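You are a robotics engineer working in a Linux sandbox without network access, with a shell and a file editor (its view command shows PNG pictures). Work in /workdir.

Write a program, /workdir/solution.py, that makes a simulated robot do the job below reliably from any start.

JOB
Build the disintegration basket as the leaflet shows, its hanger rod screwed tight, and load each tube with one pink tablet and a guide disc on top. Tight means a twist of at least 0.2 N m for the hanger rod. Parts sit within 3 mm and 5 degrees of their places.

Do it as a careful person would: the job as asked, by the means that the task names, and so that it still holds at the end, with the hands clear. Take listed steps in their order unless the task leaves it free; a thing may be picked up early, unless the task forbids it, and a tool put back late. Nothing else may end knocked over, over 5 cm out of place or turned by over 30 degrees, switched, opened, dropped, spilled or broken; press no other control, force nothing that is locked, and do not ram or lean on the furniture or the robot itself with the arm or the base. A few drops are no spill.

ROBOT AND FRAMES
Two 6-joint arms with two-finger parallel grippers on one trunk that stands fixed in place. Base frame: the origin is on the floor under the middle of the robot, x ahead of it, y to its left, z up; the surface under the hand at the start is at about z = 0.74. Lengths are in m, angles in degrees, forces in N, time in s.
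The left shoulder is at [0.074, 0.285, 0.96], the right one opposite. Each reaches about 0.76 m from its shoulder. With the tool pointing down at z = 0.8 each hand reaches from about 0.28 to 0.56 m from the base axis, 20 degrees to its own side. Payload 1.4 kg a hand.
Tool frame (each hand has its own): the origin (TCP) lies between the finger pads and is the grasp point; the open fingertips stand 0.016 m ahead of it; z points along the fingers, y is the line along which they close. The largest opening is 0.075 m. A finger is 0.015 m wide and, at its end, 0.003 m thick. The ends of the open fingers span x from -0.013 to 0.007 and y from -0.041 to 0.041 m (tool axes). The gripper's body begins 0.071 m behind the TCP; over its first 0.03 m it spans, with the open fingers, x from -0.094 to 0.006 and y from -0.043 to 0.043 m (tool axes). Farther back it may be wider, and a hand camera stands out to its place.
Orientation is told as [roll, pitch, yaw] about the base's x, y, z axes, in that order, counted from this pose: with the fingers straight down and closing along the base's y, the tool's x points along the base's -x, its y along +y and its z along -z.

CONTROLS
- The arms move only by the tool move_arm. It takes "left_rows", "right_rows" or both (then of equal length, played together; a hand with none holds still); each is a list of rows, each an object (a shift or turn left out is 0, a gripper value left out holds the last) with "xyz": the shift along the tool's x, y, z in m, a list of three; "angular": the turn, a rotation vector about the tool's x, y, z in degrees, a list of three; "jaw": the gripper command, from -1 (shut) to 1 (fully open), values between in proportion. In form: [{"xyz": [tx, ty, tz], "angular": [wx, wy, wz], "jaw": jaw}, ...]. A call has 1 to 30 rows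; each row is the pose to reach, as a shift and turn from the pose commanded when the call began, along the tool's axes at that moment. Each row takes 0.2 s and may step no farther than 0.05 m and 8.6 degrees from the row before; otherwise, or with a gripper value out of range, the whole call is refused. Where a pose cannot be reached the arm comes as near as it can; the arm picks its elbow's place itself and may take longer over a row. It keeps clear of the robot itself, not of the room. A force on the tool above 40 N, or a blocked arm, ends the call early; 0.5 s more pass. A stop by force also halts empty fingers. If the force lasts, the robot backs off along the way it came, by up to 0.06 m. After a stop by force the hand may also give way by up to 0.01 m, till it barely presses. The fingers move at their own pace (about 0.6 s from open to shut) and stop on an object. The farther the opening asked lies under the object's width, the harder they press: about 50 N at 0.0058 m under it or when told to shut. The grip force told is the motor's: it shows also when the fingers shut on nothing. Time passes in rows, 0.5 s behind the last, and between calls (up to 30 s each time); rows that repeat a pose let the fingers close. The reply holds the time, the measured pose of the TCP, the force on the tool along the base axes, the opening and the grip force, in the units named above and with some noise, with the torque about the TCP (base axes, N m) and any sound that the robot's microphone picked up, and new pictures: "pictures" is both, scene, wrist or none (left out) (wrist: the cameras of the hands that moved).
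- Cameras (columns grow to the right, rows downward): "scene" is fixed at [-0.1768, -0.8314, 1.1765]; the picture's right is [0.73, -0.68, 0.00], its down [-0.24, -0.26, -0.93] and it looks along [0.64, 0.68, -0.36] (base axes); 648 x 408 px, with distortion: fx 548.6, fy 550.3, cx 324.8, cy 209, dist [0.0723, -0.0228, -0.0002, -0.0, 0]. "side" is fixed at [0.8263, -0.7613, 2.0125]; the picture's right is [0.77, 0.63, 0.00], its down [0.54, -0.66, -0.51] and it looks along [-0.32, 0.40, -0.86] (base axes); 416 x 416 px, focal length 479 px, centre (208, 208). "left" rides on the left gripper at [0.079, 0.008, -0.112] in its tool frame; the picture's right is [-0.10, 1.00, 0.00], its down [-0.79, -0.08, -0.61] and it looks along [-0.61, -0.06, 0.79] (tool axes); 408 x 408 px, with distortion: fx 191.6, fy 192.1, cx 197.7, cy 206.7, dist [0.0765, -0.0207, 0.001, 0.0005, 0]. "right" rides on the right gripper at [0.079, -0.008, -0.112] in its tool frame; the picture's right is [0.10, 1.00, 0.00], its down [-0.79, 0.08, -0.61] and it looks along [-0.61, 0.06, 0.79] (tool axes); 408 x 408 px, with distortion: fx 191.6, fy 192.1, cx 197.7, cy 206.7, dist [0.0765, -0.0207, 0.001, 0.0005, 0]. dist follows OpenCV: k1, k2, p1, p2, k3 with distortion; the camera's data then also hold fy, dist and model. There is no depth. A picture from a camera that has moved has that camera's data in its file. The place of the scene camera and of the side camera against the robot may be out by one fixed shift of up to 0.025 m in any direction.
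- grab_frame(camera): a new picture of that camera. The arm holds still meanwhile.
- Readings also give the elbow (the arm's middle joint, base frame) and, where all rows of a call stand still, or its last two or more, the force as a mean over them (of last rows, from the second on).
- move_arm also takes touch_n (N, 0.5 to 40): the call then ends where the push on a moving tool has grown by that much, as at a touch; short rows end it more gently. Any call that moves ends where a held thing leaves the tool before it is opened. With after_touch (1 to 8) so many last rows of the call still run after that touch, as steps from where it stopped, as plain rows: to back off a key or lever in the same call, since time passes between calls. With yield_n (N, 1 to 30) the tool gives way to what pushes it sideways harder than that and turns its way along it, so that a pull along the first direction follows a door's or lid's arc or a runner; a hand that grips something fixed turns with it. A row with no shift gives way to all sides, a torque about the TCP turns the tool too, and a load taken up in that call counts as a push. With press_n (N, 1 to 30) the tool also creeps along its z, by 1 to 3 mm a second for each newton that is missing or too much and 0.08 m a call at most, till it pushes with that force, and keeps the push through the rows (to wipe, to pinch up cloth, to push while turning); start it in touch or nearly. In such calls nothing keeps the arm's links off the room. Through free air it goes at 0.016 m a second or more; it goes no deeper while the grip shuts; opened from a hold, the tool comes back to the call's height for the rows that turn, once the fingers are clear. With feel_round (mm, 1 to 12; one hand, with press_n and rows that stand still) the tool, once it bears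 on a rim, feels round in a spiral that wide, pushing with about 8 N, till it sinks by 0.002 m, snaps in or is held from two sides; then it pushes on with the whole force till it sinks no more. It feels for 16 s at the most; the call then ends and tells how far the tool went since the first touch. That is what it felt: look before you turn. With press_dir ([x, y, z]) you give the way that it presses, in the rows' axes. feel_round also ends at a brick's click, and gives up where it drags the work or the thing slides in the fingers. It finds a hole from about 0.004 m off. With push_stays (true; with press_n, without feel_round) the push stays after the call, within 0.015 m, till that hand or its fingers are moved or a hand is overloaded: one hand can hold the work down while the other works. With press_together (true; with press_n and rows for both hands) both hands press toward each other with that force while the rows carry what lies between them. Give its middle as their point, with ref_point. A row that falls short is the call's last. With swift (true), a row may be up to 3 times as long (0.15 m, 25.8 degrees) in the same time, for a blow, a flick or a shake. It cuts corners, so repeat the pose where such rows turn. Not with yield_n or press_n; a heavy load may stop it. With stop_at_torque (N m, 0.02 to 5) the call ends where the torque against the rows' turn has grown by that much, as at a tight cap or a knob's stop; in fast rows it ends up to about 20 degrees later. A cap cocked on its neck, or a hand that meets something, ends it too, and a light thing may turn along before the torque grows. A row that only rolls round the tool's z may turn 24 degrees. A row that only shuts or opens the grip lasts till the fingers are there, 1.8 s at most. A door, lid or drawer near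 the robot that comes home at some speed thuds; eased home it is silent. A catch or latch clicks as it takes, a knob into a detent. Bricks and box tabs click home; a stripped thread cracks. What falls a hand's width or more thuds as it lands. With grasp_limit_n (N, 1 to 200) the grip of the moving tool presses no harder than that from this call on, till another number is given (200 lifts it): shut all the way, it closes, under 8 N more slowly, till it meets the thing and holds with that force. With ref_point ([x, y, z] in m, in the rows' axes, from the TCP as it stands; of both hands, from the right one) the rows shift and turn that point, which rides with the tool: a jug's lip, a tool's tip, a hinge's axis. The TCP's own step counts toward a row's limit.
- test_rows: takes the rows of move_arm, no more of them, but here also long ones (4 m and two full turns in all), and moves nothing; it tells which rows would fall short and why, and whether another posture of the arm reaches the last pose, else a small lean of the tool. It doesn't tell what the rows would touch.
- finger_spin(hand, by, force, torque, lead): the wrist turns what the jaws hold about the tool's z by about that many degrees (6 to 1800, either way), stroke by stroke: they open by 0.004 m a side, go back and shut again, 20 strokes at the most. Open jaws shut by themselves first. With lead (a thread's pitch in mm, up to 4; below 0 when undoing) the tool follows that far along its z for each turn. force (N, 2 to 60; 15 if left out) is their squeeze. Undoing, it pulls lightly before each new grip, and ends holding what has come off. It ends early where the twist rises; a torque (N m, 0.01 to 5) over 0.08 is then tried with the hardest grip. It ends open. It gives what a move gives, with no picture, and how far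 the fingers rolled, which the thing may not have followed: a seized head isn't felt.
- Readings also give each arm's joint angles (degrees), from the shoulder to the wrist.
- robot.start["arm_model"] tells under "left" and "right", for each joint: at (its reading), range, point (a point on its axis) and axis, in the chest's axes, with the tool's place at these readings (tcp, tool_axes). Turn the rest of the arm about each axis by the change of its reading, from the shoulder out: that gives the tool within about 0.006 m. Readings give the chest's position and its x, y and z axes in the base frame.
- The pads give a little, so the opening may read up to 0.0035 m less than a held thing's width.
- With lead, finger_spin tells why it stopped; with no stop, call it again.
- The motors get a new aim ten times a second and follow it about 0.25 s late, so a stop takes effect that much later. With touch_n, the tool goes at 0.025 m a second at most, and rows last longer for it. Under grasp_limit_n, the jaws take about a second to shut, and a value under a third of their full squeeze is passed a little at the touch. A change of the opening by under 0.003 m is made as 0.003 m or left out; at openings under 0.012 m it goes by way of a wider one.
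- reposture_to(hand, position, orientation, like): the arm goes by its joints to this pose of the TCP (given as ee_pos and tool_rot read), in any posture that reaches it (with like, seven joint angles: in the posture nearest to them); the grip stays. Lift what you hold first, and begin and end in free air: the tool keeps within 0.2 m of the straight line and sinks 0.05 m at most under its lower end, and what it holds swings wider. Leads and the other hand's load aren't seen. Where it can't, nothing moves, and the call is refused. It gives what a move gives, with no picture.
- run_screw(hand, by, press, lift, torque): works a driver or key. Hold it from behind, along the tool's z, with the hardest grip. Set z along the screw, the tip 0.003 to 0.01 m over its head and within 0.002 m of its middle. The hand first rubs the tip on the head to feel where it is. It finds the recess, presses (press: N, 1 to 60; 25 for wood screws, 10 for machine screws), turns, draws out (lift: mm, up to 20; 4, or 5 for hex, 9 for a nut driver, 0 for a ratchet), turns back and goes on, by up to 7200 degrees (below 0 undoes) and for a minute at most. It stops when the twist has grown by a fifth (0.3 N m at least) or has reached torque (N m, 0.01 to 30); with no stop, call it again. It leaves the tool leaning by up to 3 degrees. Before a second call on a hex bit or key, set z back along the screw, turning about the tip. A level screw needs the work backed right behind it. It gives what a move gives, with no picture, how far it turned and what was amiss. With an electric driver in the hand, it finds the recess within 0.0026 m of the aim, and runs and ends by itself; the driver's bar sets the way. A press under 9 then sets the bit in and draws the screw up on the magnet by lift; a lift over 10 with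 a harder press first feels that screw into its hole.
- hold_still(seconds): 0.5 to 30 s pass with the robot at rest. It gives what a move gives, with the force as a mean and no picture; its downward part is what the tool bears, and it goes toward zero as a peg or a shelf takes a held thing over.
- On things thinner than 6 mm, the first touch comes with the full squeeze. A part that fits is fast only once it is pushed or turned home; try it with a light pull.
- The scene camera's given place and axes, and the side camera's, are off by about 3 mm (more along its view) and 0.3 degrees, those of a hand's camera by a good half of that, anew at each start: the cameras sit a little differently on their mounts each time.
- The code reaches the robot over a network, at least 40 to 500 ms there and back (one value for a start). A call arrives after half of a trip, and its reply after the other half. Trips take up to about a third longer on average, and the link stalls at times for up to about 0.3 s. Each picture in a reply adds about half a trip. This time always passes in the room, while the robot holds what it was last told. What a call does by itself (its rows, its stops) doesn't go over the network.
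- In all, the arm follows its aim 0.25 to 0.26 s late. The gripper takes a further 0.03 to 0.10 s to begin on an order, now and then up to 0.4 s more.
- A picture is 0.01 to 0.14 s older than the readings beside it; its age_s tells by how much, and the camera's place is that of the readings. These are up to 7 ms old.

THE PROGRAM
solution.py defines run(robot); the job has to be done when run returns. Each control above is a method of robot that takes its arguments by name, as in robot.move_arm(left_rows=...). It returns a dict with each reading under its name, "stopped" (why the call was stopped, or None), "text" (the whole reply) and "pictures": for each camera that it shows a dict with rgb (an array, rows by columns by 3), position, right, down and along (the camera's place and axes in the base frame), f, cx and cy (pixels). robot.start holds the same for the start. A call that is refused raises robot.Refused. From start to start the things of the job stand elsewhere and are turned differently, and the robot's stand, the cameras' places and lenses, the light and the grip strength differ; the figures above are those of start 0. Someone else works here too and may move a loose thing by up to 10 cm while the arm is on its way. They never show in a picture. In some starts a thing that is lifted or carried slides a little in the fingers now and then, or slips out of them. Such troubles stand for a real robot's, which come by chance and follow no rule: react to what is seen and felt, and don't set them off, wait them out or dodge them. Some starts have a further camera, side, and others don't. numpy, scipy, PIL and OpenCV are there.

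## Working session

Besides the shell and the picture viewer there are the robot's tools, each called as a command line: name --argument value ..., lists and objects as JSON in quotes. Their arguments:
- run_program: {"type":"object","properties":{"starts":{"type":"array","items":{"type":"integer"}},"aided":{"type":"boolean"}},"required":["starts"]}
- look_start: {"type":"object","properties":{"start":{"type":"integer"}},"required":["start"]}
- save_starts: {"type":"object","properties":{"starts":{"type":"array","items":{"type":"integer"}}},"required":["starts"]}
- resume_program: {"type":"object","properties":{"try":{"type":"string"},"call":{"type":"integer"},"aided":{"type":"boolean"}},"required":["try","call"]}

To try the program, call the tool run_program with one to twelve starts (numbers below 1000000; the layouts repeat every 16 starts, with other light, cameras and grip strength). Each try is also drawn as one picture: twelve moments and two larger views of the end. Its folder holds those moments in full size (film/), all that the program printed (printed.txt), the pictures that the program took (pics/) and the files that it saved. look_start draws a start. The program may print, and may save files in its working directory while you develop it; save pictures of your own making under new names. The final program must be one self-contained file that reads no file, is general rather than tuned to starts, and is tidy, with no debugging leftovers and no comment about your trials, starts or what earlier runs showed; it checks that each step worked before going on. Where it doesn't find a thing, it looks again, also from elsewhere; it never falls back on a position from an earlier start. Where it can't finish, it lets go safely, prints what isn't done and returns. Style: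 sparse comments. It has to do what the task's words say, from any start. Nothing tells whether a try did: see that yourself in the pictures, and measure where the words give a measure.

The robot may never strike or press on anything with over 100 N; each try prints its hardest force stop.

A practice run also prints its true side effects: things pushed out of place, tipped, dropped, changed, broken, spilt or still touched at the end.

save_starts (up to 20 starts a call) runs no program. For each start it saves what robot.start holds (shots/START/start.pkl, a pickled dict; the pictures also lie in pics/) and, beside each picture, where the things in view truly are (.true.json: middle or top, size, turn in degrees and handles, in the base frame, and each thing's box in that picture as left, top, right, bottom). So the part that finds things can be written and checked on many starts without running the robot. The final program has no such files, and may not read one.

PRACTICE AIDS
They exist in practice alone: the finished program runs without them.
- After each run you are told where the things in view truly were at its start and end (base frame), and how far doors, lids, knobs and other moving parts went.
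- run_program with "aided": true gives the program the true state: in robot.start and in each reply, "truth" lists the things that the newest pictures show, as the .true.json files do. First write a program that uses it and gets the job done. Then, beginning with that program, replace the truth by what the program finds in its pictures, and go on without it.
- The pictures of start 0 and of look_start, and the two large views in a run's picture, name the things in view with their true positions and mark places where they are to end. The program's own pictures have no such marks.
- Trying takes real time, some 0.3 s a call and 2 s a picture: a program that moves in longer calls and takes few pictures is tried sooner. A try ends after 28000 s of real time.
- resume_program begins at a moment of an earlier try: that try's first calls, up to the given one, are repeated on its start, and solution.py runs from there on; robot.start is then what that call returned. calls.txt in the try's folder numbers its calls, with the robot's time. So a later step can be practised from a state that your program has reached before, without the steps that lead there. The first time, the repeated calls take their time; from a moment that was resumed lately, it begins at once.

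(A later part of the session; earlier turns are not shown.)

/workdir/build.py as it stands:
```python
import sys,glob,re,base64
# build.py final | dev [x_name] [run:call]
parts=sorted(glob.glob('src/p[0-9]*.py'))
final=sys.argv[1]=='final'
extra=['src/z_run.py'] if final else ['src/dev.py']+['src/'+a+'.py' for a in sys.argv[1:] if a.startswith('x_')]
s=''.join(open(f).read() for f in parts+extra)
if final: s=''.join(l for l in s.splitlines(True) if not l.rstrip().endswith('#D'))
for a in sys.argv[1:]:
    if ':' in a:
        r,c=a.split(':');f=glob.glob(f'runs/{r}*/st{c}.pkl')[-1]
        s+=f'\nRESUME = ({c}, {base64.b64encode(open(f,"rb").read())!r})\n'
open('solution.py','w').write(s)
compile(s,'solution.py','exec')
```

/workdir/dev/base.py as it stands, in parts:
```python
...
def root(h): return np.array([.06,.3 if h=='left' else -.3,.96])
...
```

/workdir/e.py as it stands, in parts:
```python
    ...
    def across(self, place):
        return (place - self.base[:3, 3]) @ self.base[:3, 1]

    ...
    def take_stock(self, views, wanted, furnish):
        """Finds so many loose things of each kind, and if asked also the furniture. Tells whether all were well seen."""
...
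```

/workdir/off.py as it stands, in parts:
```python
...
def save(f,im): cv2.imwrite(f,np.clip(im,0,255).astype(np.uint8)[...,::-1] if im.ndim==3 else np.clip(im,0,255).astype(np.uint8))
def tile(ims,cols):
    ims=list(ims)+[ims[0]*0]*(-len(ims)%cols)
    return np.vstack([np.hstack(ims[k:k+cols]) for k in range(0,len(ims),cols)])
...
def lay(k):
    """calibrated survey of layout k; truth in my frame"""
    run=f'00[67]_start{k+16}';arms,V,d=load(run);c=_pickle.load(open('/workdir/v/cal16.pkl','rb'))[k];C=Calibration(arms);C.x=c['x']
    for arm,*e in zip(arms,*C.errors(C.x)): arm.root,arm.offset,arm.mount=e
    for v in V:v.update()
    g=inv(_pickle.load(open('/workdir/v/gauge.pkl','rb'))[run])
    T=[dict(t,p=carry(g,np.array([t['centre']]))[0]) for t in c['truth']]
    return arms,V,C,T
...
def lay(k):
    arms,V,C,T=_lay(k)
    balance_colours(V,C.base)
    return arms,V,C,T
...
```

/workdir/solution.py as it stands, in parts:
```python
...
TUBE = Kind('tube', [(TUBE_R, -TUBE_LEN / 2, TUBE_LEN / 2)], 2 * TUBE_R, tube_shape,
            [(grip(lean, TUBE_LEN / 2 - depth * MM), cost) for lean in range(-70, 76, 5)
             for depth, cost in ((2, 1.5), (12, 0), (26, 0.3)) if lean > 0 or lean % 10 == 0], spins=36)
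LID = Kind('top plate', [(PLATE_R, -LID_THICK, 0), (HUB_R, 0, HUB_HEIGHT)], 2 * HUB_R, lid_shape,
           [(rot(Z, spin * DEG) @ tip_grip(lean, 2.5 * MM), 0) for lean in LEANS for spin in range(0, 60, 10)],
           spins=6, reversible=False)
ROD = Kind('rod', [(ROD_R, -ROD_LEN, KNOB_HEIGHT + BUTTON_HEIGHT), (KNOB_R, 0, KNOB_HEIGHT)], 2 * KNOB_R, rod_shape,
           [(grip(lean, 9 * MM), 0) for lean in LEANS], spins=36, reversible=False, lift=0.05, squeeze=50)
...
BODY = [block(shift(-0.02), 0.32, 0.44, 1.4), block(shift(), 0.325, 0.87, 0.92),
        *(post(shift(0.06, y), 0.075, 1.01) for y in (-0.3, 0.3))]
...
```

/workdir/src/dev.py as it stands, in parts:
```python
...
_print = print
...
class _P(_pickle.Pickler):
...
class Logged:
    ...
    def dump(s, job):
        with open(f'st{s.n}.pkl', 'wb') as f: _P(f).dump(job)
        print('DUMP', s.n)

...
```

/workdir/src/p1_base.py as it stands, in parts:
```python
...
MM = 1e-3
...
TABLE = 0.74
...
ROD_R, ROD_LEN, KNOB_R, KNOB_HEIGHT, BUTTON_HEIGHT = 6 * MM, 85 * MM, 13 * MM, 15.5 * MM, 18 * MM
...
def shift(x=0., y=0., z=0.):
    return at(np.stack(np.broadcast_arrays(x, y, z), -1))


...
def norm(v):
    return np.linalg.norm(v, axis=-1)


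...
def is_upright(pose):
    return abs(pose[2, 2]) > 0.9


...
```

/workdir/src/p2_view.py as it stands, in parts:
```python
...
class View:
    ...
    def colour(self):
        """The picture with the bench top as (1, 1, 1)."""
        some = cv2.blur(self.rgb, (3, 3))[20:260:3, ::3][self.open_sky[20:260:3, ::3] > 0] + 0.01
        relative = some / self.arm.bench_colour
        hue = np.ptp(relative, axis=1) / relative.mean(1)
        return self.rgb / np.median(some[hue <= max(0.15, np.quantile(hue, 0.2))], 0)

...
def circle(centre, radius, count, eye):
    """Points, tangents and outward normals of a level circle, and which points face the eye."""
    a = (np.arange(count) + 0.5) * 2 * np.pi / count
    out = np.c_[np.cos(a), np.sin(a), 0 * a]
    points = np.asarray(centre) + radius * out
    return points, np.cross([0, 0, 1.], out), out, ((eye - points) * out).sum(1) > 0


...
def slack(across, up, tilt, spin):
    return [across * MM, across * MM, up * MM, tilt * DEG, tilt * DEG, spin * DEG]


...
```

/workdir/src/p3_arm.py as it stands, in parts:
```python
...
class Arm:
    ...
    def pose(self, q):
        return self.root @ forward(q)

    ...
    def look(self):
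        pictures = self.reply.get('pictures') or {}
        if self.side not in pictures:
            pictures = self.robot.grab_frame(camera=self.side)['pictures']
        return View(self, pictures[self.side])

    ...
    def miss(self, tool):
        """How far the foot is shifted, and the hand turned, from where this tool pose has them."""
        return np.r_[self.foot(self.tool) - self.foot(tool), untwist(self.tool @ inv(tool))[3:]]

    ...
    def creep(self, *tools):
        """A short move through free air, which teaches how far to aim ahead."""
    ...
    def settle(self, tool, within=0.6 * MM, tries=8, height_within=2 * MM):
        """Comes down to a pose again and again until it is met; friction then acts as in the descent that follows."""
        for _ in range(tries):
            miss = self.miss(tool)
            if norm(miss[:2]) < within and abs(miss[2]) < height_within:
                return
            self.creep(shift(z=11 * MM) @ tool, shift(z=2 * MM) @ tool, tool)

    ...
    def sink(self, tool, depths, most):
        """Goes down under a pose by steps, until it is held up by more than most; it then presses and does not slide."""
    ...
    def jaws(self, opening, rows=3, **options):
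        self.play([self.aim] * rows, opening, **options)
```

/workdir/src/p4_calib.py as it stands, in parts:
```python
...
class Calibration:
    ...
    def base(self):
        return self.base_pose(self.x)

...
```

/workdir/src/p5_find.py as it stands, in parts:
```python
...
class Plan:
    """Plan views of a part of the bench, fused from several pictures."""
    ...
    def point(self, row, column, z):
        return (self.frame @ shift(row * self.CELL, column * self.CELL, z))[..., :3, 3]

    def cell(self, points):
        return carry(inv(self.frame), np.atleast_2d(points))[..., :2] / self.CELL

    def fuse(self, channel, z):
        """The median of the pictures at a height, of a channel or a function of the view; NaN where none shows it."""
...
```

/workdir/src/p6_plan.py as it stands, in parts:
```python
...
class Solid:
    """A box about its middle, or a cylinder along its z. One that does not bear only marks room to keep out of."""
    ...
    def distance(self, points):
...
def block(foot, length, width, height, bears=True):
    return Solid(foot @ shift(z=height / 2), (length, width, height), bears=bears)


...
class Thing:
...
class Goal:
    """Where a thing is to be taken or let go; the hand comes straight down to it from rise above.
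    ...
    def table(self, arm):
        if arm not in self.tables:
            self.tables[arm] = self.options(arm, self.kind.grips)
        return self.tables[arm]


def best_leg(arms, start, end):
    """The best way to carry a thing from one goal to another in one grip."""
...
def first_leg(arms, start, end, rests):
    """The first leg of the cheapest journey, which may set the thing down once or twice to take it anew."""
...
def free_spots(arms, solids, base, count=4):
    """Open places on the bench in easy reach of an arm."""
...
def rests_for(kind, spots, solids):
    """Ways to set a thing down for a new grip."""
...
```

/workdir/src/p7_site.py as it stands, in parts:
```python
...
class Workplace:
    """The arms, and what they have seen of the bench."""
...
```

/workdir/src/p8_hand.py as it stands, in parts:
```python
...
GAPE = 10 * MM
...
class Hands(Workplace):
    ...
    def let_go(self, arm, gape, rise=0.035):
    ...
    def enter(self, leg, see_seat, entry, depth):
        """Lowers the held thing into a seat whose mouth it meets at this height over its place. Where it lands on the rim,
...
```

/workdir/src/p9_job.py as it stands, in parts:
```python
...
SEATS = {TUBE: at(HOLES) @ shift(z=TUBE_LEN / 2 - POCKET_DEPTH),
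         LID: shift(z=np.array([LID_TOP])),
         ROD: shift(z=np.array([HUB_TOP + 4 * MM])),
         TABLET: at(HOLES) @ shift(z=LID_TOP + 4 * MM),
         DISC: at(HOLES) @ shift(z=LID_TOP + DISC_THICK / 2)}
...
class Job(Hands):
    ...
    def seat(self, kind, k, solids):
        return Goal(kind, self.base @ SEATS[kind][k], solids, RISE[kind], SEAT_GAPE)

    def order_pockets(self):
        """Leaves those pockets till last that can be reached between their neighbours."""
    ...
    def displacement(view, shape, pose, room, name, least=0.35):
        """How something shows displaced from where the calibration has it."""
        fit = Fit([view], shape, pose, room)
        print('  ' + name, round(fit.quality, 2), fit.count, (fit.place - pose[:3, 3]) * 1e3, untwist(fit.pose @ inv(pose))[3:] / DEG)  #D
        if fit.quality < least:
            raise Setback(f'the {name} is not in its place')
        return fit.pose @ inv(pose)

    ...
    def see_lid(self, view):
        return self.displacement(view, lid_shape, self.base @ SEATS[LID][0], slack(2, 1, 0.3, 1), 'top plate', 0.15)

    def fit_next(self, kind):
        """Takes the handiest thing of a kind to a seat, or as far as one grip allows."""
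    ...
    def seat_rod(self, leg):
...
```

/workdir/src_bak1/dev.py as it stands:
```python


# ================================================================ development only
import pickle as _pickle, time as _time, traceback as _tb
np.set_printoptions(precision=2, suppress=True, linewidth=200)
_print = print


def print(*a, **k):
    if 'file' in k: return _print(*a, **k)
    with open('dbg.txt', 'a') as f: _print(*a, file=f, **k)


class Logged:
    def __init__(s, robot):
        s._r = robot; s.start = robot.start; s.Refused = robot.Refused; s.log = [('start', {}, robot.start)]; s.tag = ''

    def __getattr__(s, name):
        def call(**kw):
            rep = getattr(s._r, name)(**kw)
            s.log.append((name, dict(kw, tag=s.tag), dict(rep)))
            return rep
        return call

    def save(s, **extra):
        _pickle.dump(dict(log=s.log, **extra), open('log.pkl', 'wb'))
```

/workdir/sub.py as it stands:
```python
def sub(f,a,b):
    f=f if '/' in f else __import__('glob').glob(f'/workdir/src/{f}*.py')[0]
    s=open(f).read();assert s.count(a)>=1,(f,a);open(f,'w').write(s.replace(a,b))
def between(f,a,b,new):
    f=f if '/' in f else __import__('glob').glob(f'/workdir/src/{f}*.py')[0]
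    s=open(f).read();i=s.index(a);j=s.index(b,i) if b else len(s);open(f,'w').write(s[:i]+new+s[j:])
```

```bash
cd /workdir && nproc && cat > t46.py <<'E'
import sys,time
exec(open('off.py').read())
from multiprocessing import Pool
out=[]
def one(k):
    global print
    print=lambda *a,**k:None
    cv2.setNumThreads(1)
    arms,V,C,T=lay(k)
    job=Job(arms[0].robot);job.arms=arms;job.base=C.base
    job.fixed=[block(C.base@shift(z=-0.02),.6,1.4,.13)]
    t=time.time();ok=job.take_stock(V,job.wanted,True);s=f'{k:2d} {ok} '
    job.order_pockets()
    for kind in SEATS:
        th=[t for t in job.loose if t.kind is kind]
        s+=f'| {kind.name[:4]} {len(th)} m{min([t.merit for t in th],default=0):.2f} '
        while job.empty[kind] and th:
            solids=job.solids()
            seats={job.seat(kind,j,solids):j for j in job.empty[kind][:1 if kind is TUBE else 6]}
            starts={Goal(kind,t.pose,job.solids(t),kind.lift,GAPE,2,0):t for t in th}
            start,end=min(itertools.product(starts,seats),key=lambda p:min(best_leg(arms,*p).cost,30))
            thing=starts[start]
            rests=rests_for(kind,free_spots(arms,start.solids,job.base),start.solids)
            leg=first_leg(arms,start,end,lambda:rests)
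            s+='X ' if leg is None else ('' if leg.end is end and leg.cost<8 else f'{leg.cost:.0f}{"" if leg.end is end else "r"} ')
            th.remove(thing);job.loose.remove(thing);job.empty[kind].remove(seats[end])
            if kind in(TUBE,LID,ROD): thing.pose=end.pose;job.fitted.append(thing)
    return s+f' fences {[round(job.across(f.pose[:3,3]),2) for f in job.fences]} {time.time()-t:.0f}s'
if __name__=='__main__':
    ks=[int(a) for a in sys.argv[1:]] or range(16)
    with Pool(4) as p:
        for s in p.imap(one,ks): _print(s,flush=True)
E
OMP_NUM_THREADS=1 OPENBLAS_NUM_THREADS=1 timeout 570 python3 t46.py
```

```text
2
 0 False | tube 6 m0.48 12 | top  1 m0.74 | rod 1 m0.21 | tabl 6 m0.56 10 | disc 6 m0.71  fences [np.float64(-0.8), np.float64(0.77)] 43s
 1 True | tube 6 m0.42 | top  1 m0.65 | rod 1 m0.63 | tabl 6 m0.51 | disc 6 m0.56  fences [np.float64(-0.77), np.float64(0.77)] 58s
 2 True | tube 6 m0.42 5r | top  1 m0.84 | rod 1 m0.65 | tabl 6 m0.65 | disc 6 m0.69  fences [np.float64(-0.77), np.float64(0.77)] 60s
 3 True | tube 6 m0.52 5r | top  1 m0.89 | rod 1 m0.46 | tabl 6 m0.63 | disc 6 m0.74  fences [np.float64(-0.77), np.float64(0.78)] 65s
 4 True | tube 6 m0.40 | top  1 m0.79 | rod 1 m0.63 | tabl 6 m0.59 11 | disc 6 m0.73  fences [np.float64(-0.89), np.float64(0.77)] 51s
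 5 True | tube 6 m0.46 X X | top  1 m0.71 | rod 1 m0.66 | tabl 6 m0.56 X X | disc 6 m0.74 9 12 4r  fences [np.float64(-0.79), np.float64(0.77)] 56s
 6 True | tube 6 m0.52 6r | top  1 m0.85 | rod 1 m0.71 | tabl 6 m0.67 | disc 6 m0.72 9 12  fences [np.float64(-0.82), np.float64(0.77)] 53s
 7 False | tube 6 m0.47 | top  1 m0.78 | rod 1 m0.60 | tabl 6 m0.47 9 | disc 6 m0.22 8 11 15 X  fences [np.float64(-0.8), np.float64(0.8)] 49s
 8 True | tube 6 m0.39 | top  1 m0.77 | rod 1 m0.72 | tabl 6 m0.63 10 | disc 6 m0.74  fences [np.float64(-0.77), np.float64(0.77)] 53s
 9 True | tube 6 m0.50 12 | top  1 m0.75 | rod 1 m0.73 | tabl 6 m0.37 8 | disc 6 m0.56  fences [np.float64(-0.77), np.float64(0.78)] 52s
10 True | tube 6 m0.43 | top  1 m0.74 | rod 1 m0.62 | tabl 6 m0.66 | disc 6 m0.69  fences [np.float64(-0.77), np.float64(0.77)] 58s
11 True | tube 6 m0.41 | top  1 m0.78 | rod 1 m0.78 | tabl 6 m0.70 | disc 6 m0.69  fences [np.float64(-0.78), np.float64(0.77)] 53s
12 True | tube 6 m0.41 5r | top  1 m0.68 | rod 1 m0.72 | tabl 6 m0.50 | disc 6 m0.70  fences [np.float64(-0.77), np.float64(0.77)] 65s
13 False | tube 6 m0.27 X | top  1 m0.83 | rod 1 m0.57 | tabl 6 m0.57 10 X X | disc 6 m0.55 9 11 11 3r  fences [np.float64(-0.77), np.float64(0.77)] 51s
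14 True | tube 6 m0.41 | top  1 m0.69 | rod 1 m0.73 | tabl 6 m0.66 | disc 6 m0.60  fences [np.float64(-0.77), np.float64(0.77)] 56s
15 True | tube 6 m0.49 9 X | top  1 m0.63 | rod 1 m0.40 | tabl 6 m0.49 10 13 | disc 6 m0.59 8 11 12 14 X  fences [np.float64(-0.77), np.float64(0.77)] 47s
```

```bash
cd /workdir && cat > src/x_rod.py <<'E'
Solid.bears = True; Thing.merit = 1.; Workplace.fences = []


def main(job):
    if isinstance(job.holder, np.ndarray): job.holder = Thing(ROD, job.holder)
    job.fit_next(ROD)
    job.robot.tag = 'end'
    job.see_lid(job.active.look())
E
python3 build.py dev x_rod 027_start32:442; ls runs/027_start34/st*; grep ^ROD runs/027_start34/dbg.txt
```

```text
runs/027_start34/st1000.pkl
runs/027_start34/st1002.pkl
runs/027_start34/st1036.pkl
runs/027_start34/st1039.pkl
runs/027_start34/st110.pkl
runs/027_start34/st155.pkl
runs/027_start34/st197.pkl
runs/027_start34/st225.pkl
runs/027_start34/st243.pkl
runs/027_start34/st289.pkl
runs/027_start34/st29.pkl
runs/027_start34/st314.pkl
runs/027_start34/st437.pkl
runs/027_start34/st528.pkl
runs/027_start34/st550.pkl
runs/027_start34/st57.pkl
runs/027_start34/st570.pkl
runs/027_start34/st592.pkl
runs/027_start34/st612.pkl
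runs/027_start34/st635.pkl
runs/027_start34/st658.pkl
runs/027_start34/st682.pkl
runs/027_start34/st740.pkl
runs/027_start34/st742.pkl
runs/027_start34/st770.pkl
runs/027_start34/st772.pkl
runs/027_start34/st828.pkl
runs/027_start34/st830.pkl
runs/027_start34/st862.pkl
runs/027_start34/st863.pkl
runs/027_start34/st883.pkl
runs/027_start34/st93.pkl
runs/027_start34/st931.pkl
ROD 0 [ 580.11 -218.33  830.  ] ('right', 3.5, True, 30, 30) call 314
```

resume_program --try "027_start32" --call 442 --aided true

```text
start 32: the program ran to its end; ended at 881 s after 54 calls; force stops 0; side effects: none; picture: runs/028_start32/film.png
truly, at the start (base frame, m): basket tube middle [0.68, 0.086, 0.779], turned 146.0 degrees; pink test tablet middle [0.734, -0.351, 0.743], turned -115.0 degrees; guide disc middle [0.542, -0.288, 0.759], turned -98.0 degrees; basket tube middle [0.439, -0.025, 0.779], turned 42.0 degrees; pink test tablet middle [0.368, -0.539, 0.743], turned -32.0 degrees; guide disc middle [0.536, -0.334, 0.759], turned -98.0 degrees; basket tube middle [0.34, -0.152, 0.779], turned 23.0 degrees; pink test tablet middle [0.504, -0.211, 0.743], turned -119.0 degrees; guide disc middle [0.529, -0.379, 0.759], turned -98.0 degrees; basket tube middle [0.628, 0.224, 0.779], turned -88.0 degrees; pink test tablet middle [0.573, -0.21, 0.743], turned 88.0 degrees; guide disc middle [0.523, -0.425, 0.759], turned -98.0 degrees; basket tube middle [0.448, 0.175, 0.753], turned -107.0 degrees; pink test tablet middle [0.404, -0.155, 0.743], turned 12.0 degrees; guide disc middle [0.517, -0.47, 0.759], turned -98.0 degrees; basket tube middle [0.554, 0.061, 0.787], turned 120.0 degrees
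truly, at the end (base frame, m): basket tube middle [0.577, -0.095, 0.799], turned 106.0 degrees; pink test tablet middle [0.734, -0.351, 0.743], turned -115.0 degrees; guide disc middle [0.542, -0.288, 0.759], turned -98.0 degrees; basket tube middle [0.577, -0.126, 0.799], turned 21.0 degrees; pink test tablet middle [0.368, -0.539, 0.743], turned -32.0 degrees; guide disc middle [0.536, -0.334, 0.759], turned -98.0 degrees; basket tube middle [0.523, -0.095, 0.799], turned 18.0 degrees; pink test tablet middle [0.504, -0.211, 0.743], turned -119.0 degrees; guide disc middle [0.529, -0.379, 0.759], turned -98.0 degrees; basket tube middle [0.55, -0.079, 0.799], turned -19.0 degrees; pink test tablet middle [0.573, -0.21, 0.743], turned 88.0 degrees; guide disc middle [0.523, -0.425, 0.759], turned -98.0 degrees; basket tube middle [0.549, -0.141, 0.799], turned 135.0 degrees; pink test tablet middle [0.404, -0.155, 0.743], turned 12.0 degrees; guide disc middle [0.517, -0.47, 0.759], turned -98.0 degrees; basket tube middle [0.523, -0.126, 0.799], turned 140.0 degrees
```

```bash
cd /workdir && cut -c1-130 runs/028_start32/dbg.txt | sed 's/ \+/ /g' | awk '{ if ($1=="glide") {sub(/\] lead/,"|"); print substr($0,1,85)} else print}'
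```

```text
ROD 0 [ 636.87 -327.93 830. ] ('right', 4.0, True, 30, 30) call 442
 go left 2 -0.002 [ 228. 399. 1000.] [ 30. -5. 106. 80. -0. -0.]
 go right 2 -0.002 [ 632. -328. 897.] [-3. 54. 47. 49. -2. -3.]
 sight rod 0.41 59 [ 1.85 -0.01 -1.31]
 glide [ 0.47 -0.87 3.81 -0.09 -0.08 -0.24| [ 0.39 -1.67 -0.08 -0. 0. 0. ] 0.0 [-10.4
 glide [-0.96 -0.86 -2.23 -0.08 0.22 -0.3 | [ 0.15 1.22 -2.93 0. 0. 0. ] 0.17 [-1.1, 
 glide [-0.9 -0.83 0.76 -0.08 0.22 -0.27| [ 0.93 2.84 -1.26 0. 0. 0. ] 0.24 [2.3, 0.6
 sight rod 0.49 143 [-0.17 0.04 -0. ]
 glide [ 1.02 -0.51 3.12 -0.14 -0.55 -0.38| [ 1.63 3.95 -1.83 0. 0. 0. ] 0.24 [1.1, -
 glide [ 0.5 -0.22 -0.66 -0.05 -0.45 -0.36| [ 0.89 4.75 -4.18 0. 0. 0. ] 0.27 [1.0, -
 glide [-1.55 -0.07 -2.97 -0.05 -0.06 -0.49| [ 0.51 4.92 -3.68 0. 0. 0. ] 0.3 [0.5, -
 glide [-0.44 0.61 -0.4 -0.05 -0.15 -0.39| [ 1.67 4.96 -1.46 0. 0. 0. ] 0.3 [-13.8, 0
 glide [ 0.66 0.57 1.84 -0.06 -0.35 -0.37| [ 1.89 2.27 -1.16 0. 0. 0. ] 0.09 [-1.5, 0
 tips 86.05389544652269 [0.66 0.57 1.84]
 width 0.0249 50.4
 glide [-0.12 0.96 -4.57 0.05 0.14 -0.3 | [ 1.89 2.27 -1.16 0. 0. 0. ] 0.07 [-3.6, 0.
 glide [-0.45 0.99 -2.32 0.06 0.44 -0.26| [1.96 1.07 2.27 0. 0. 0. ] 0.02 [-3.1, 0.8,
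 glide [-0.8 0.44 0.1 0.06 0.44 -0.34| [2.29 0.14 4.01 0. 0. 0. ] 0.0 [-4.0, 0.6, -2.
 glide [-4.29 0.38 -1.68 0.08 1.03 -0.33| [ 2.89 -0.2 3.94 0. 0. 0. ] 0.0 [-16.2, 1.1
 glide [-0.49 0. -0.65 0. 0.1 -0.01| [ 6.11 -0.48 5.2 -0.06 -0.78 0.25] 0.01 [-5.8, 1
 go right 3 -0.002 [ 543. -115. 979.] [21. 38. 57. 56. 1. 1.]
 slid 120 120 [ 0.08 -0.49 0.32] [ 0.26 1.85 -0.18]
 load [120. 0.93] [ 0.18 -0.48 0.14] [ 0.27 1.78 -0.18]
 top plate 0.78 163 [ 0.09 -0.45 0.36] [-0.16 0.07 -0.41]
 glide [-1.01 -1.58 -0.2 0.08 0.23 0.02| [ 8.49 1.48 12.59 0.87 -2.07 0.09] 0.0 [4.4,
 glide [ 0.2 -1.05 2.95 0.24 -0.03 -0.17| [ 8.53 4.54 12.74 0.87 -2.07 0.09] 0.24 [3.
 glide [ 0.45 -0.28 2.24 0.34 -0.11 -0.27| [ 8.24 5.69 10.52 0.87 -2.07 0.09] 0.3 [1.
 glide [ 0.79 0.61 0.72 0.44 -0.18 -0.22| [ 7.91 5.9 8.84 0.87 -2.07 0.09] 0.3 [1.2, 
 glide [-1.04 -0.41 -2.62 0.25 0.17 -0.26| [ 7.31 5.44 8.31 0.87 -2.07 0.09] 0.28 [2.
 glide [ 0.24 0.57 1.73 0.42 -0.08 -0.12| [ 8.09 5.74 10.27 0.87 -2.07 0.09] 0.1 [2.2
 glide [ 0.51 0.6 0.12 0.45 -0.18 -0.15| [ 8.15 4.69 8.97 0.87 -2.07 0.09] 0.13 [2.8,
 glide [ 0.1 -0.02 1.04 0.34 -0.11 -0.22| [ 7.77 4.24 8.88 0.87 -2.07 0.09] 0.05 [1.6
 slid 116 117 [-4.22 0.4 9.53] [ 0.13 3.24 -0.07]
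 load [116. 0.9] [-0.13 -0.08 0.24] [-0.08 0.37 0.04]
 top plate 0.78 162 [ 0.18 -0.1 -0.03] [-0.22 0.14 -0.35]
 glide [-0.62 -0.55 -3.28 0.36 0.2 -0.28| [ 7.7 4.25 8.1 0.87 -2.07 0.09] 0.16 [3.2, 
 glide [-0.39 -0.49 -3.29 0.38 0.1 -0.27| [ 7.7 4.25 8.1 0.87 -2.07 0.09] 0.15 [3.1, 
 glide [-0.19 -0.42 -2.69 0.41 0.01 -0.24| [ 7.7 4.25 8.1 0.87 -2.07 0.09] 0.12 [3.5,
 glide [-0.19 -0.47 -3.39 0.41 0.01 -0.27| [ 7.7 4.25 8.1 0.87 -2.07 0.09] 0.15 [1.7,
 glide [ 0.05 -0.43 -3.1 0.41 0. -0.31| [ 7.7 4.25 8.1 0.87 -2.07 0.09] 0.19 [2.7, 0.
 glide [-0.29 -0.63 -2.89 0.41 0. -0.36| [ 7.7 4.25 8.1 0.87 -2.07 0.09] 0.24 [2.9, 0
 enter [0. 0. 0.] [ -0.29 -0.63 -13.89]
 glide [ 0.54 -0.18 -1.24 0.52 -0.38 -0.32| [ 7.7 4.25 8.1 0.87 -2.07 0.09] 0.3 [10.9
 glide [ 0.55 -0.09 -0.97 0.59 -0.56 -0.17| [ 7.7 4.25 8.1 0.87 -2.07 0.09] 0.25 [-3.
 glide [ 0.76 0.27 2. 0.72 -0.73 -0.19| [ 7.7 4.25 8.1 0.87 -2.07 0.09] 0.13 [1.7, 0.
 glide [ 3.84 1.31 0.96 0.78 -0.92 -0.2 | [ 7.7 4.25 8.1 0.87 -2.07 0.09] 0.15 [2.3, 
 glide [ 2.57 0.69 9.52 0.86 -1.21 -0.22| [ 7.7 4.25 8.1 0.87 -2.07 0.09] 0.17 [0.9, 
 stud [ 2.57 0.69 26.63]
 glide [ 0.96 -0.1 -1.11 0.61 -0.66 -0.25| [ 7.7 4.25 8.1 0.87 -2.07 0.09] 0.23 [3.2,
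 glide [ 1.33 -0.05 3.87 0.67 -0.85 -0.25| [ 7.7 4.25 8.1 0.87 -2.07 0.09] 0.24 [0.5,
 glide [ 1.85 0.09 -0.39 0.61 -0.66 -0.29| [ 7.7 4.25 8.1 0.87 -2.07 0.09] 0.27 [6.2,
 glide [ 2.89 0.64 7.97 0.92 -1.4 -0.27| [ 7.7 4.25 8.1 0.87 -2.07 0.09] 0.22 [-0.3, 
 glide [11.19 3.92 14.38 1.42 -2.81 -0.28| [ 7.7 4.25 8.1 0.87 -2.07 0.09] 0.3 [-2.2,
 stud [ 3.76 1.09 17.38]
 glide [ 1.63 0.37 3.4 0.7 -0.95 -0.25| [ 7.7 4.25 8.1 0.87 -2.07 0.09] 0.24 [-1.6, -
 glide [ 1.88 1.55 5.18 0.7 -0.94 -0.21| [ 7.7 4.25 8.1 0.87 -2.07 0.09] 0.2 [1.6, 1.
 glide [ 2.09 1.77 -0.97 0.59 -0.56 -0.14| [ 7.7 4.25 8.1 0.87 -2.07 0.09] 0.13 [2.8,
 glide [ 2.5 1.51 4.96 0.75 -1.13 -0.3 | [ 7.7 4.25 8.1 0.87 -2.07 0.09] 0.19 [-0.9, 
 glide [ 5.22 2.55 -0.02 0.75 -1.13 -0.25| [ 7.7 4.25 8.1 0.87 -2.07 0.09] 0.24 [3.5,
 glide [ 0.44 0.77 2.96 0.72 -1.04 -0.27| [ 7.7 4.25 8.1 0.87 -2.07 0.09] 0.26 [-3.0,
 stud [ 0.53 -0.23 -0.04]
 glide [ 2.47 0.96 -1.94 0.09 -0.29 -0.05| [ 4.58 2.54 4.67 -0. -0.87 0.23] 0.14 [0.1
 top plate 0.77 156 [-0.59 -0.66 -0.3 ] [-0.21 0.16 -0.61]
DUMP 496
```

```bash
cd /workdir && cat > e.py <<'E'
from sub import *
between('p9',"    def seat_rod(","    def plan_stroke",'''    def seat_rod(self, leg):
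        """Once the hub guides the rod, it is held lightly, so that it follows the bore and does not bind."""
        arm = leg.arm
        tool = self.enter(leg, self.see_lid, ROD_LEN - 4 * MM, 8 * MM)
        arm.jaws(0, grasp_limit_n=10)
        height = arm.miss(tool)[2]
        arm.sink(shift(z=height) @ tool, np.linspace(0, height, 9)[1:], 7 * MM)
        print('  stud', arm.miss(tool)[:3] * 1e3, arm.reply[arm.side + '_finger_force'])  #D
        self.let_go(arm, GAPE, 0.03)
        self.robot.tag = 'out'  #D
        self.displacement(arm.look(), rod_shape, leg.end.pose, slack(1, 3, 0.3, 0.01), 'rod', 0.2)

''')
E
python3 e.py; python3 build.py dev x_rod 027_start32:442; cat > g.sh <<'E'
#!/bin/bash
# g.sh run [from-regex]: compact debug log
sed 's/ \+/ /g' runs/$1/dbg.txt | awk -v p="${2:-.}" '$0~p{on=1} on{ if ($1=="glide") {sub(/\] lead.*/,"]"); print substr($0,1,60)} else print substr($0,1,120)}'
E
chmod +x g.sh
```

```text
(no output)
```

resume_program --try "027_start32" --call 442

```text
start 32: the program ran to its end; ended at 904 s after 71 calls; force stops 0; side effects: none; picture: runs/029_start32/film.png
truly, at the start (base frame, m): basket tube middle [0.68, 0.086, 0.779], turned 146.0 degrees; pink test tablet middle [0.734, -0.351, 0.743], turned -115.0 degrees; guide disc middle [0.542, -0.288, 0.759], turned -98.0 degrees; basket tube middle [0.439, -0.025, 0.779], turned 42.0 degrees; pink test tablet middle [0.368, -0.539, 0.743], turned -32.0 degrees; guide disc middle [0.536, -0.334, 0.759], turned -98.0 degrees; basket tube middle [0.34, -0.152, 0.779], turned 23.0 degrees; pink test tablet middle [0.504, -0.211, 0.743], turned -119.0 degrees; guide disc middle [0.529, -0.379, 0.759], turned -98.0 degrees; basket tube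 middle [0.628, 0.224, 0.779], turned -88.0 degrees; pink test tablet middle [0.573, -0.21, 0.743], turned 88.0 degrees; guide disc middle [0.523, -0.425, 0.759], turned -98.0 degrees; basket tube middle [0.448, 0.175, 0.753], turned -107.0 degrees; pink test tablet middle [0.404, -0.155, 0.743], turned 12.0 degrees; guide disc middle [0.517, -0.47, 0.759], turned -98.0 degrees; basket tube middle [0.554, 0.061, 0.787], turned 120.0 degrees
truly, at the end (base frame, m): basket tube middle [0.577, -0.094, 0.799], turned 106.0 degrees; pink test tablet middle [0.734, -0.351, 0.743], turned -115.0 degrees; guide disc middle [0.542, -0.288, 0.759], turned -98.0 degrees; basket tube middle [0.577, -0.126, 0.799], turned 21.0 degrees; pink test tablet middle [0.368, -0.539, 0.743], turned -32.0 degrees; guide disc middle [0.536, -0.334, 0.759], turned -98.0 degrees; basket tube middle [0.523, -0.095, 0.799], turned 18.0 degrees; pink test tablet middle [0.504, -0.211, 0.743], turned -119.0 degrees; guide disc middle [0.529, -0.379, 0.759], turned -98.0 degrees; basket tube middle [0.55, -0.079, 0.799], turned -19.0 degrees; pink test tablet middle [0.573, -0.21, 0.743], turned 88.0 degrees; guide disc middle [0.523, -0.425, 0.759], turned -98.0 degrees; basket tube middle [0.55, -0.141, 0.799], turned 135.0 degrees; pink test tablet middle [0.404, -0.155, 0.743], turned 12.0 degrees; guide disc middle [0.517, -0.47, 0.759], turned -98.0 degrees; basket tube middle [0.523, -0.126, 0.799], turned 140.0 degrees
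```

```bash
cd /workdir && ./g.sh 029_start32 "slid" | tail -n +12
```

```text
 load [114. 0.89] [-0.13 -0.08 0.18] [-0.04 0.48 0.02]
 top plate 0.76 157 [ 0.52 -1.35 -0.14] [-0.15 0.13 -0.46]
 glide [ 0.15 0.85 -3.19 -0.11 0.16 -0.09]
 glide [ 1.56 0.93 2.36 0.07 -0.1 -0.05]
 glide [-0.4 -0.25 -3.07 -0.1 0.16 -0.13]
 glide [-1.49 -0.59 -0.94 -0.13 0.25 -0.09]
 glide [ 1.47 0.77 5.06 0.12 -0.29 -0.09]
 glide [-0.57 -0.46 -3.16 -0.08 0.06 -0.21]
 glide [-0.46 0.12 1.21 0.04 -0.01 -0.09]
 slid 116 116 [-2.34 0.43 3.34] [ 0.24 -4.98 -0.14]
 load [116. 0.91] [-0.03 0.01 0.2 ] [ 0.03 -0.01 -0.02]
 top plate 0.75 157 [-0.15 -0.22 0.26] [-0.23 0.12 -0.57]
 glide [ 0.6 -0.81 1.85 0.12 -0.11 0.05]
 glide [-1.12 -2.09 -2.78 -0.06 0.14 -0.18]
 glide [ 1.15 -0.86 3.14 0.17 -0.31 -0.13]
 glide [ 1.27 0.11 0.73 0.16 -0.31 -0.13]
 glide [ 1.27 0.11 2.13 0.16 -0.31 -0.13]
 glide [-0.82 0.08 -5.62 0.05 0.07 -0.04]
 glide [-0.83 0.73 0.87 0.07 -0.03 -0.04]
 glide [-0.77 0.78 0.57 0.07 -0.03 -0.02]
 slid 110 116 [-2.43 0.42 3.29] [ 0.16 -5.02 -0.1 ]
 load [110. 0.86] [-0.14 0.03 0.17] [ 0.03 0.09 -0.02]
 top plate 0.8 165 [-0.69 -0.35 0.2 ] [-0.2 0.09 -0.23]
 glide [-1.04 0.61 0.68 -0.05 0.18 -0.28]
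 glide [ 0.73 -0.58 1.16 -0.06 -0.03 -0.33]
 glide [ 0.27 -0.76 -2.42 -0.09 0.06 -0.34]
 glide [ 0.92 -0.14 2.44 0.04 -0.1 -0.33]
 glide [-0.26 0.33 -2.13 -0.02 0.08 -0.38]
 glide [-0.7 0.2 -2.02 -0.05 0.17 -0.37]
 glide [ 0.27 0.46 1.06 0. -0.02 -0.41]
 slid 111 111 [-2.74 0.46 3.88] [ 0.18 -4.82 -0.1 ]
 load [111. 0.87] [-0.07 0.03 0.14] [ 0.04 0.03 -0.02]
 top plate 0.76 157 [-0.53 -0.62 0.26] [-0.2 0.08 -0.34]
 glide [-0.59 0.53 -0.76 -0.1 0.2 -0.26]
 glide [-0.47 0.56 -1.36 -0.1 0.2 -0.27]
 glide [-0.61 0.56 -1.65 -0.1 0.2 -0.22]
 glide [-0.48 0.6 -0.96 -0.1 0.2 -0.22]
 glide [-0.44 0.63 -0.56 -0.1 0.21 -0.21]
 glide [-0.55 0.62 -0.76 -0.1 0.21 -0.17]
 enter [0. 0. 0.] [ -0.55 0.62 -11.76]
 glide [-0.06 0.66 0.44 -0.07 0.11 -0.25]
 glide [ 0.3 0.7 0.98 -0.04 0.01 -0.27]
 glide [ 0.59 1.24 0.8 0.1 -0.15 -0.18]
 glide [ 0.84 1.2 4.13 0.12 -0.25 -0.24]
 glide [ 0.8 0.72 -1.44 -0.04 0.01 -0.25]
 glide [ 1.67 1.27 6.98 0.3 -0.81 -0.22]
 glide [ 1.17 0.69 -0.47 0.02 -0.17 -0.24]
 glide [ 2. 1.37 6.21 0.3 -0.81 -0.2 ]
 stud [2. 1.37 6.21] 12.7
 glide [ 1.46 0.82 -3.44 -0.14 0.48 0.12]
 rod 0.41 60 [0.27 0.48 1.13] [-0.03 -0.11 -0. ]
 top plate 0.79 158 [-0.58 0.32 -0.06] [-0.16 0.19 -0.09]
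DUMP 513
```

```bash
cd /workdir && cat > e.py <<'E'
from sub import *
sub('p3',"self.creep(shift(z=11 * MM) @ tool, shift(z=2 * MM) @ tool, tool)","self.creep(*shift(z=np.array([11, 7, 4, 2, 0.8, 0]) * MM) @ tool)")
E
python3 e.py; cat > t47.py <<'E'
import sys,time
exec(open('off.py').read())
print=lambda *a,**k:None
def site(k):
    arms,V,C,T=lay(k)
    job=Job(arms[0].robot);job.arms=arms;job.base=C.base
    job.fixed=[block(C.base@shift(z=-0.02),.6,1.4,.13)]
    job.take_stock(V,job.wanted,True)
    return job,V,T
if __name__=='__main__':
  ims=[]
  for k in map(int,sys.argv[1:]):
    job,V,T=site(k);arms=job.arms
    with open(f'v/site{k}.pkl','wb') as f:
        for a in arms: a.robot=None;a.reply=None
        job.robot=None;_P(f).dump(job)
    _print('layout',k,'base',job.base[:3,3],[round(norm((job.base[:3,3]-a.root[:3,3])[:2]),2) for a in arms])
    for t in job.loose:
        g=Goal(t.kind,t.pose,job.solids(t),t.kind.lift,GAPE,2,0)
        c=[g.table(a)[0].min() for a in arms];r=[round(float(norm((t.place-a.root[:3,3])[:2])),3) for a in arms]
        near=min(T,key=lambda x:norm(x['p']-t.place))
        if min(c)>5 or t.merit<.4: _print(' ',t.kind.name,t.place*1e3,'up' if is_upright(t.pose) else 'lying',round(t.merit,2),np.round(c,1),r,near['name'][:6],(near['p']-t.place)*1e3,near.get('tilt'))
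    p=Plan(V,job.base,-0.3,0.4,0.7)
    im=np.dstack([p.fuse(lambda v,c=c:v.colour[...,c].copy(),TABLE+.01) for c in range(3)])
    im=np.nan_to_num(im)*110
    P=p.point(*np.indices(p.shape),TABLE+.003)
    for s in job.fixed+job.fences+BODY:
        m=np.uint8(s.distance(P)<0);im[(m-cv2.erode(m,np.ones((3,3))))>0]=(255,255,0)
    for a in arms:
        r=norm((P-a.root[:3,3])[...,:2]);im[abs(r-.7)<.001]=(255,0,0)
    for t in job.loose:
        r,c=p.cell(t.place)[0];cv2.circle(im,(int(c),int(r)),10,(0,255,0),1)
    ims.append(np.ascontiguousarray(im[::-1,::-1]))
  save('v/a.png',tile(ims,2))
E
python3 t47.py 5 7 13 15
```

```text
layout 5 base [ 0.55 -0.06  0.77] [np.float64(0.6), np.float64(0.55)]
  tube [706.7   20.16 753.24] lying 0.59 [inf inf] [0.697, 0.728] basket [ 2.53  1.4  -0.24] 90
  tube [737.58 154.46 756.46] lying 0.51 [inf inf] [0.685, 0.821] basket [ 2.15  0.99 -3.46] 90
  tablet [782.45   5.34 773.26] up 0.8 [inf inf] [0.773, 0.791] basket [-73.22  16.22 -20.26] 90
  tablet [474.32 -59.85 743.01] up 0.56 [inf inf] [0.542, 0.485] pink t [0.61 0.28 2.99] 90
layout 7 base [0.51 0.13 0.77] [np.float64(0.49), np.float64(0.62)]
  disc [ 448.   -100.16  748.55] up 0.3 [4.  3.2] [0.564, 0.43] guide  [-3.24 -1.79 10.45] 0
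  disc [ 447.77 -147.03  746.99] up 0.25 [5.6 3.4] [0.598, 0.41] guide  [-3.7  -0.91 12.01] 0
  disc [864.76 -14.6  744.79] up 0.23 [inf inf] [0.872, 0.847] basket [-241.78  126.01   34.21] 0
  disc [ 445.04 -242.9   746.3 ] up 0.22 [7.7 2.9] [0.672, 0.381] guide  [-1.66 48.97 12.7 ] 0
layout 13 base [0.56 0.09 0.77] [np.float64(0.54), np.float64(0.63)]
  tube [743.03 468.64 754.33] lying 0.27 [inf inf] [0.706, 1.027] basket [-27.46 -12.35  24.67] 0
  tablet [681.55  37.89 743.18] up 0.72 [10.8  inf] [0.677, 0.706] pink t [ 1.9   2.57 -0.18] 0
  tablet [710.39 -99.75 743.22] up 0.6 [ inf 13.1] [0.766, 0.678] pink t [ 2.35  2.05 -0.22] 0
layout 15 base [ 0.6  -0.05  0.77] [np.float64(0.65), np.float64(0.6)]
  tube [822.05 269.53 778.93] up 0.49 [inf inf] [0.766, 0.95] basket [2.65 2.67 0.07] 0
```

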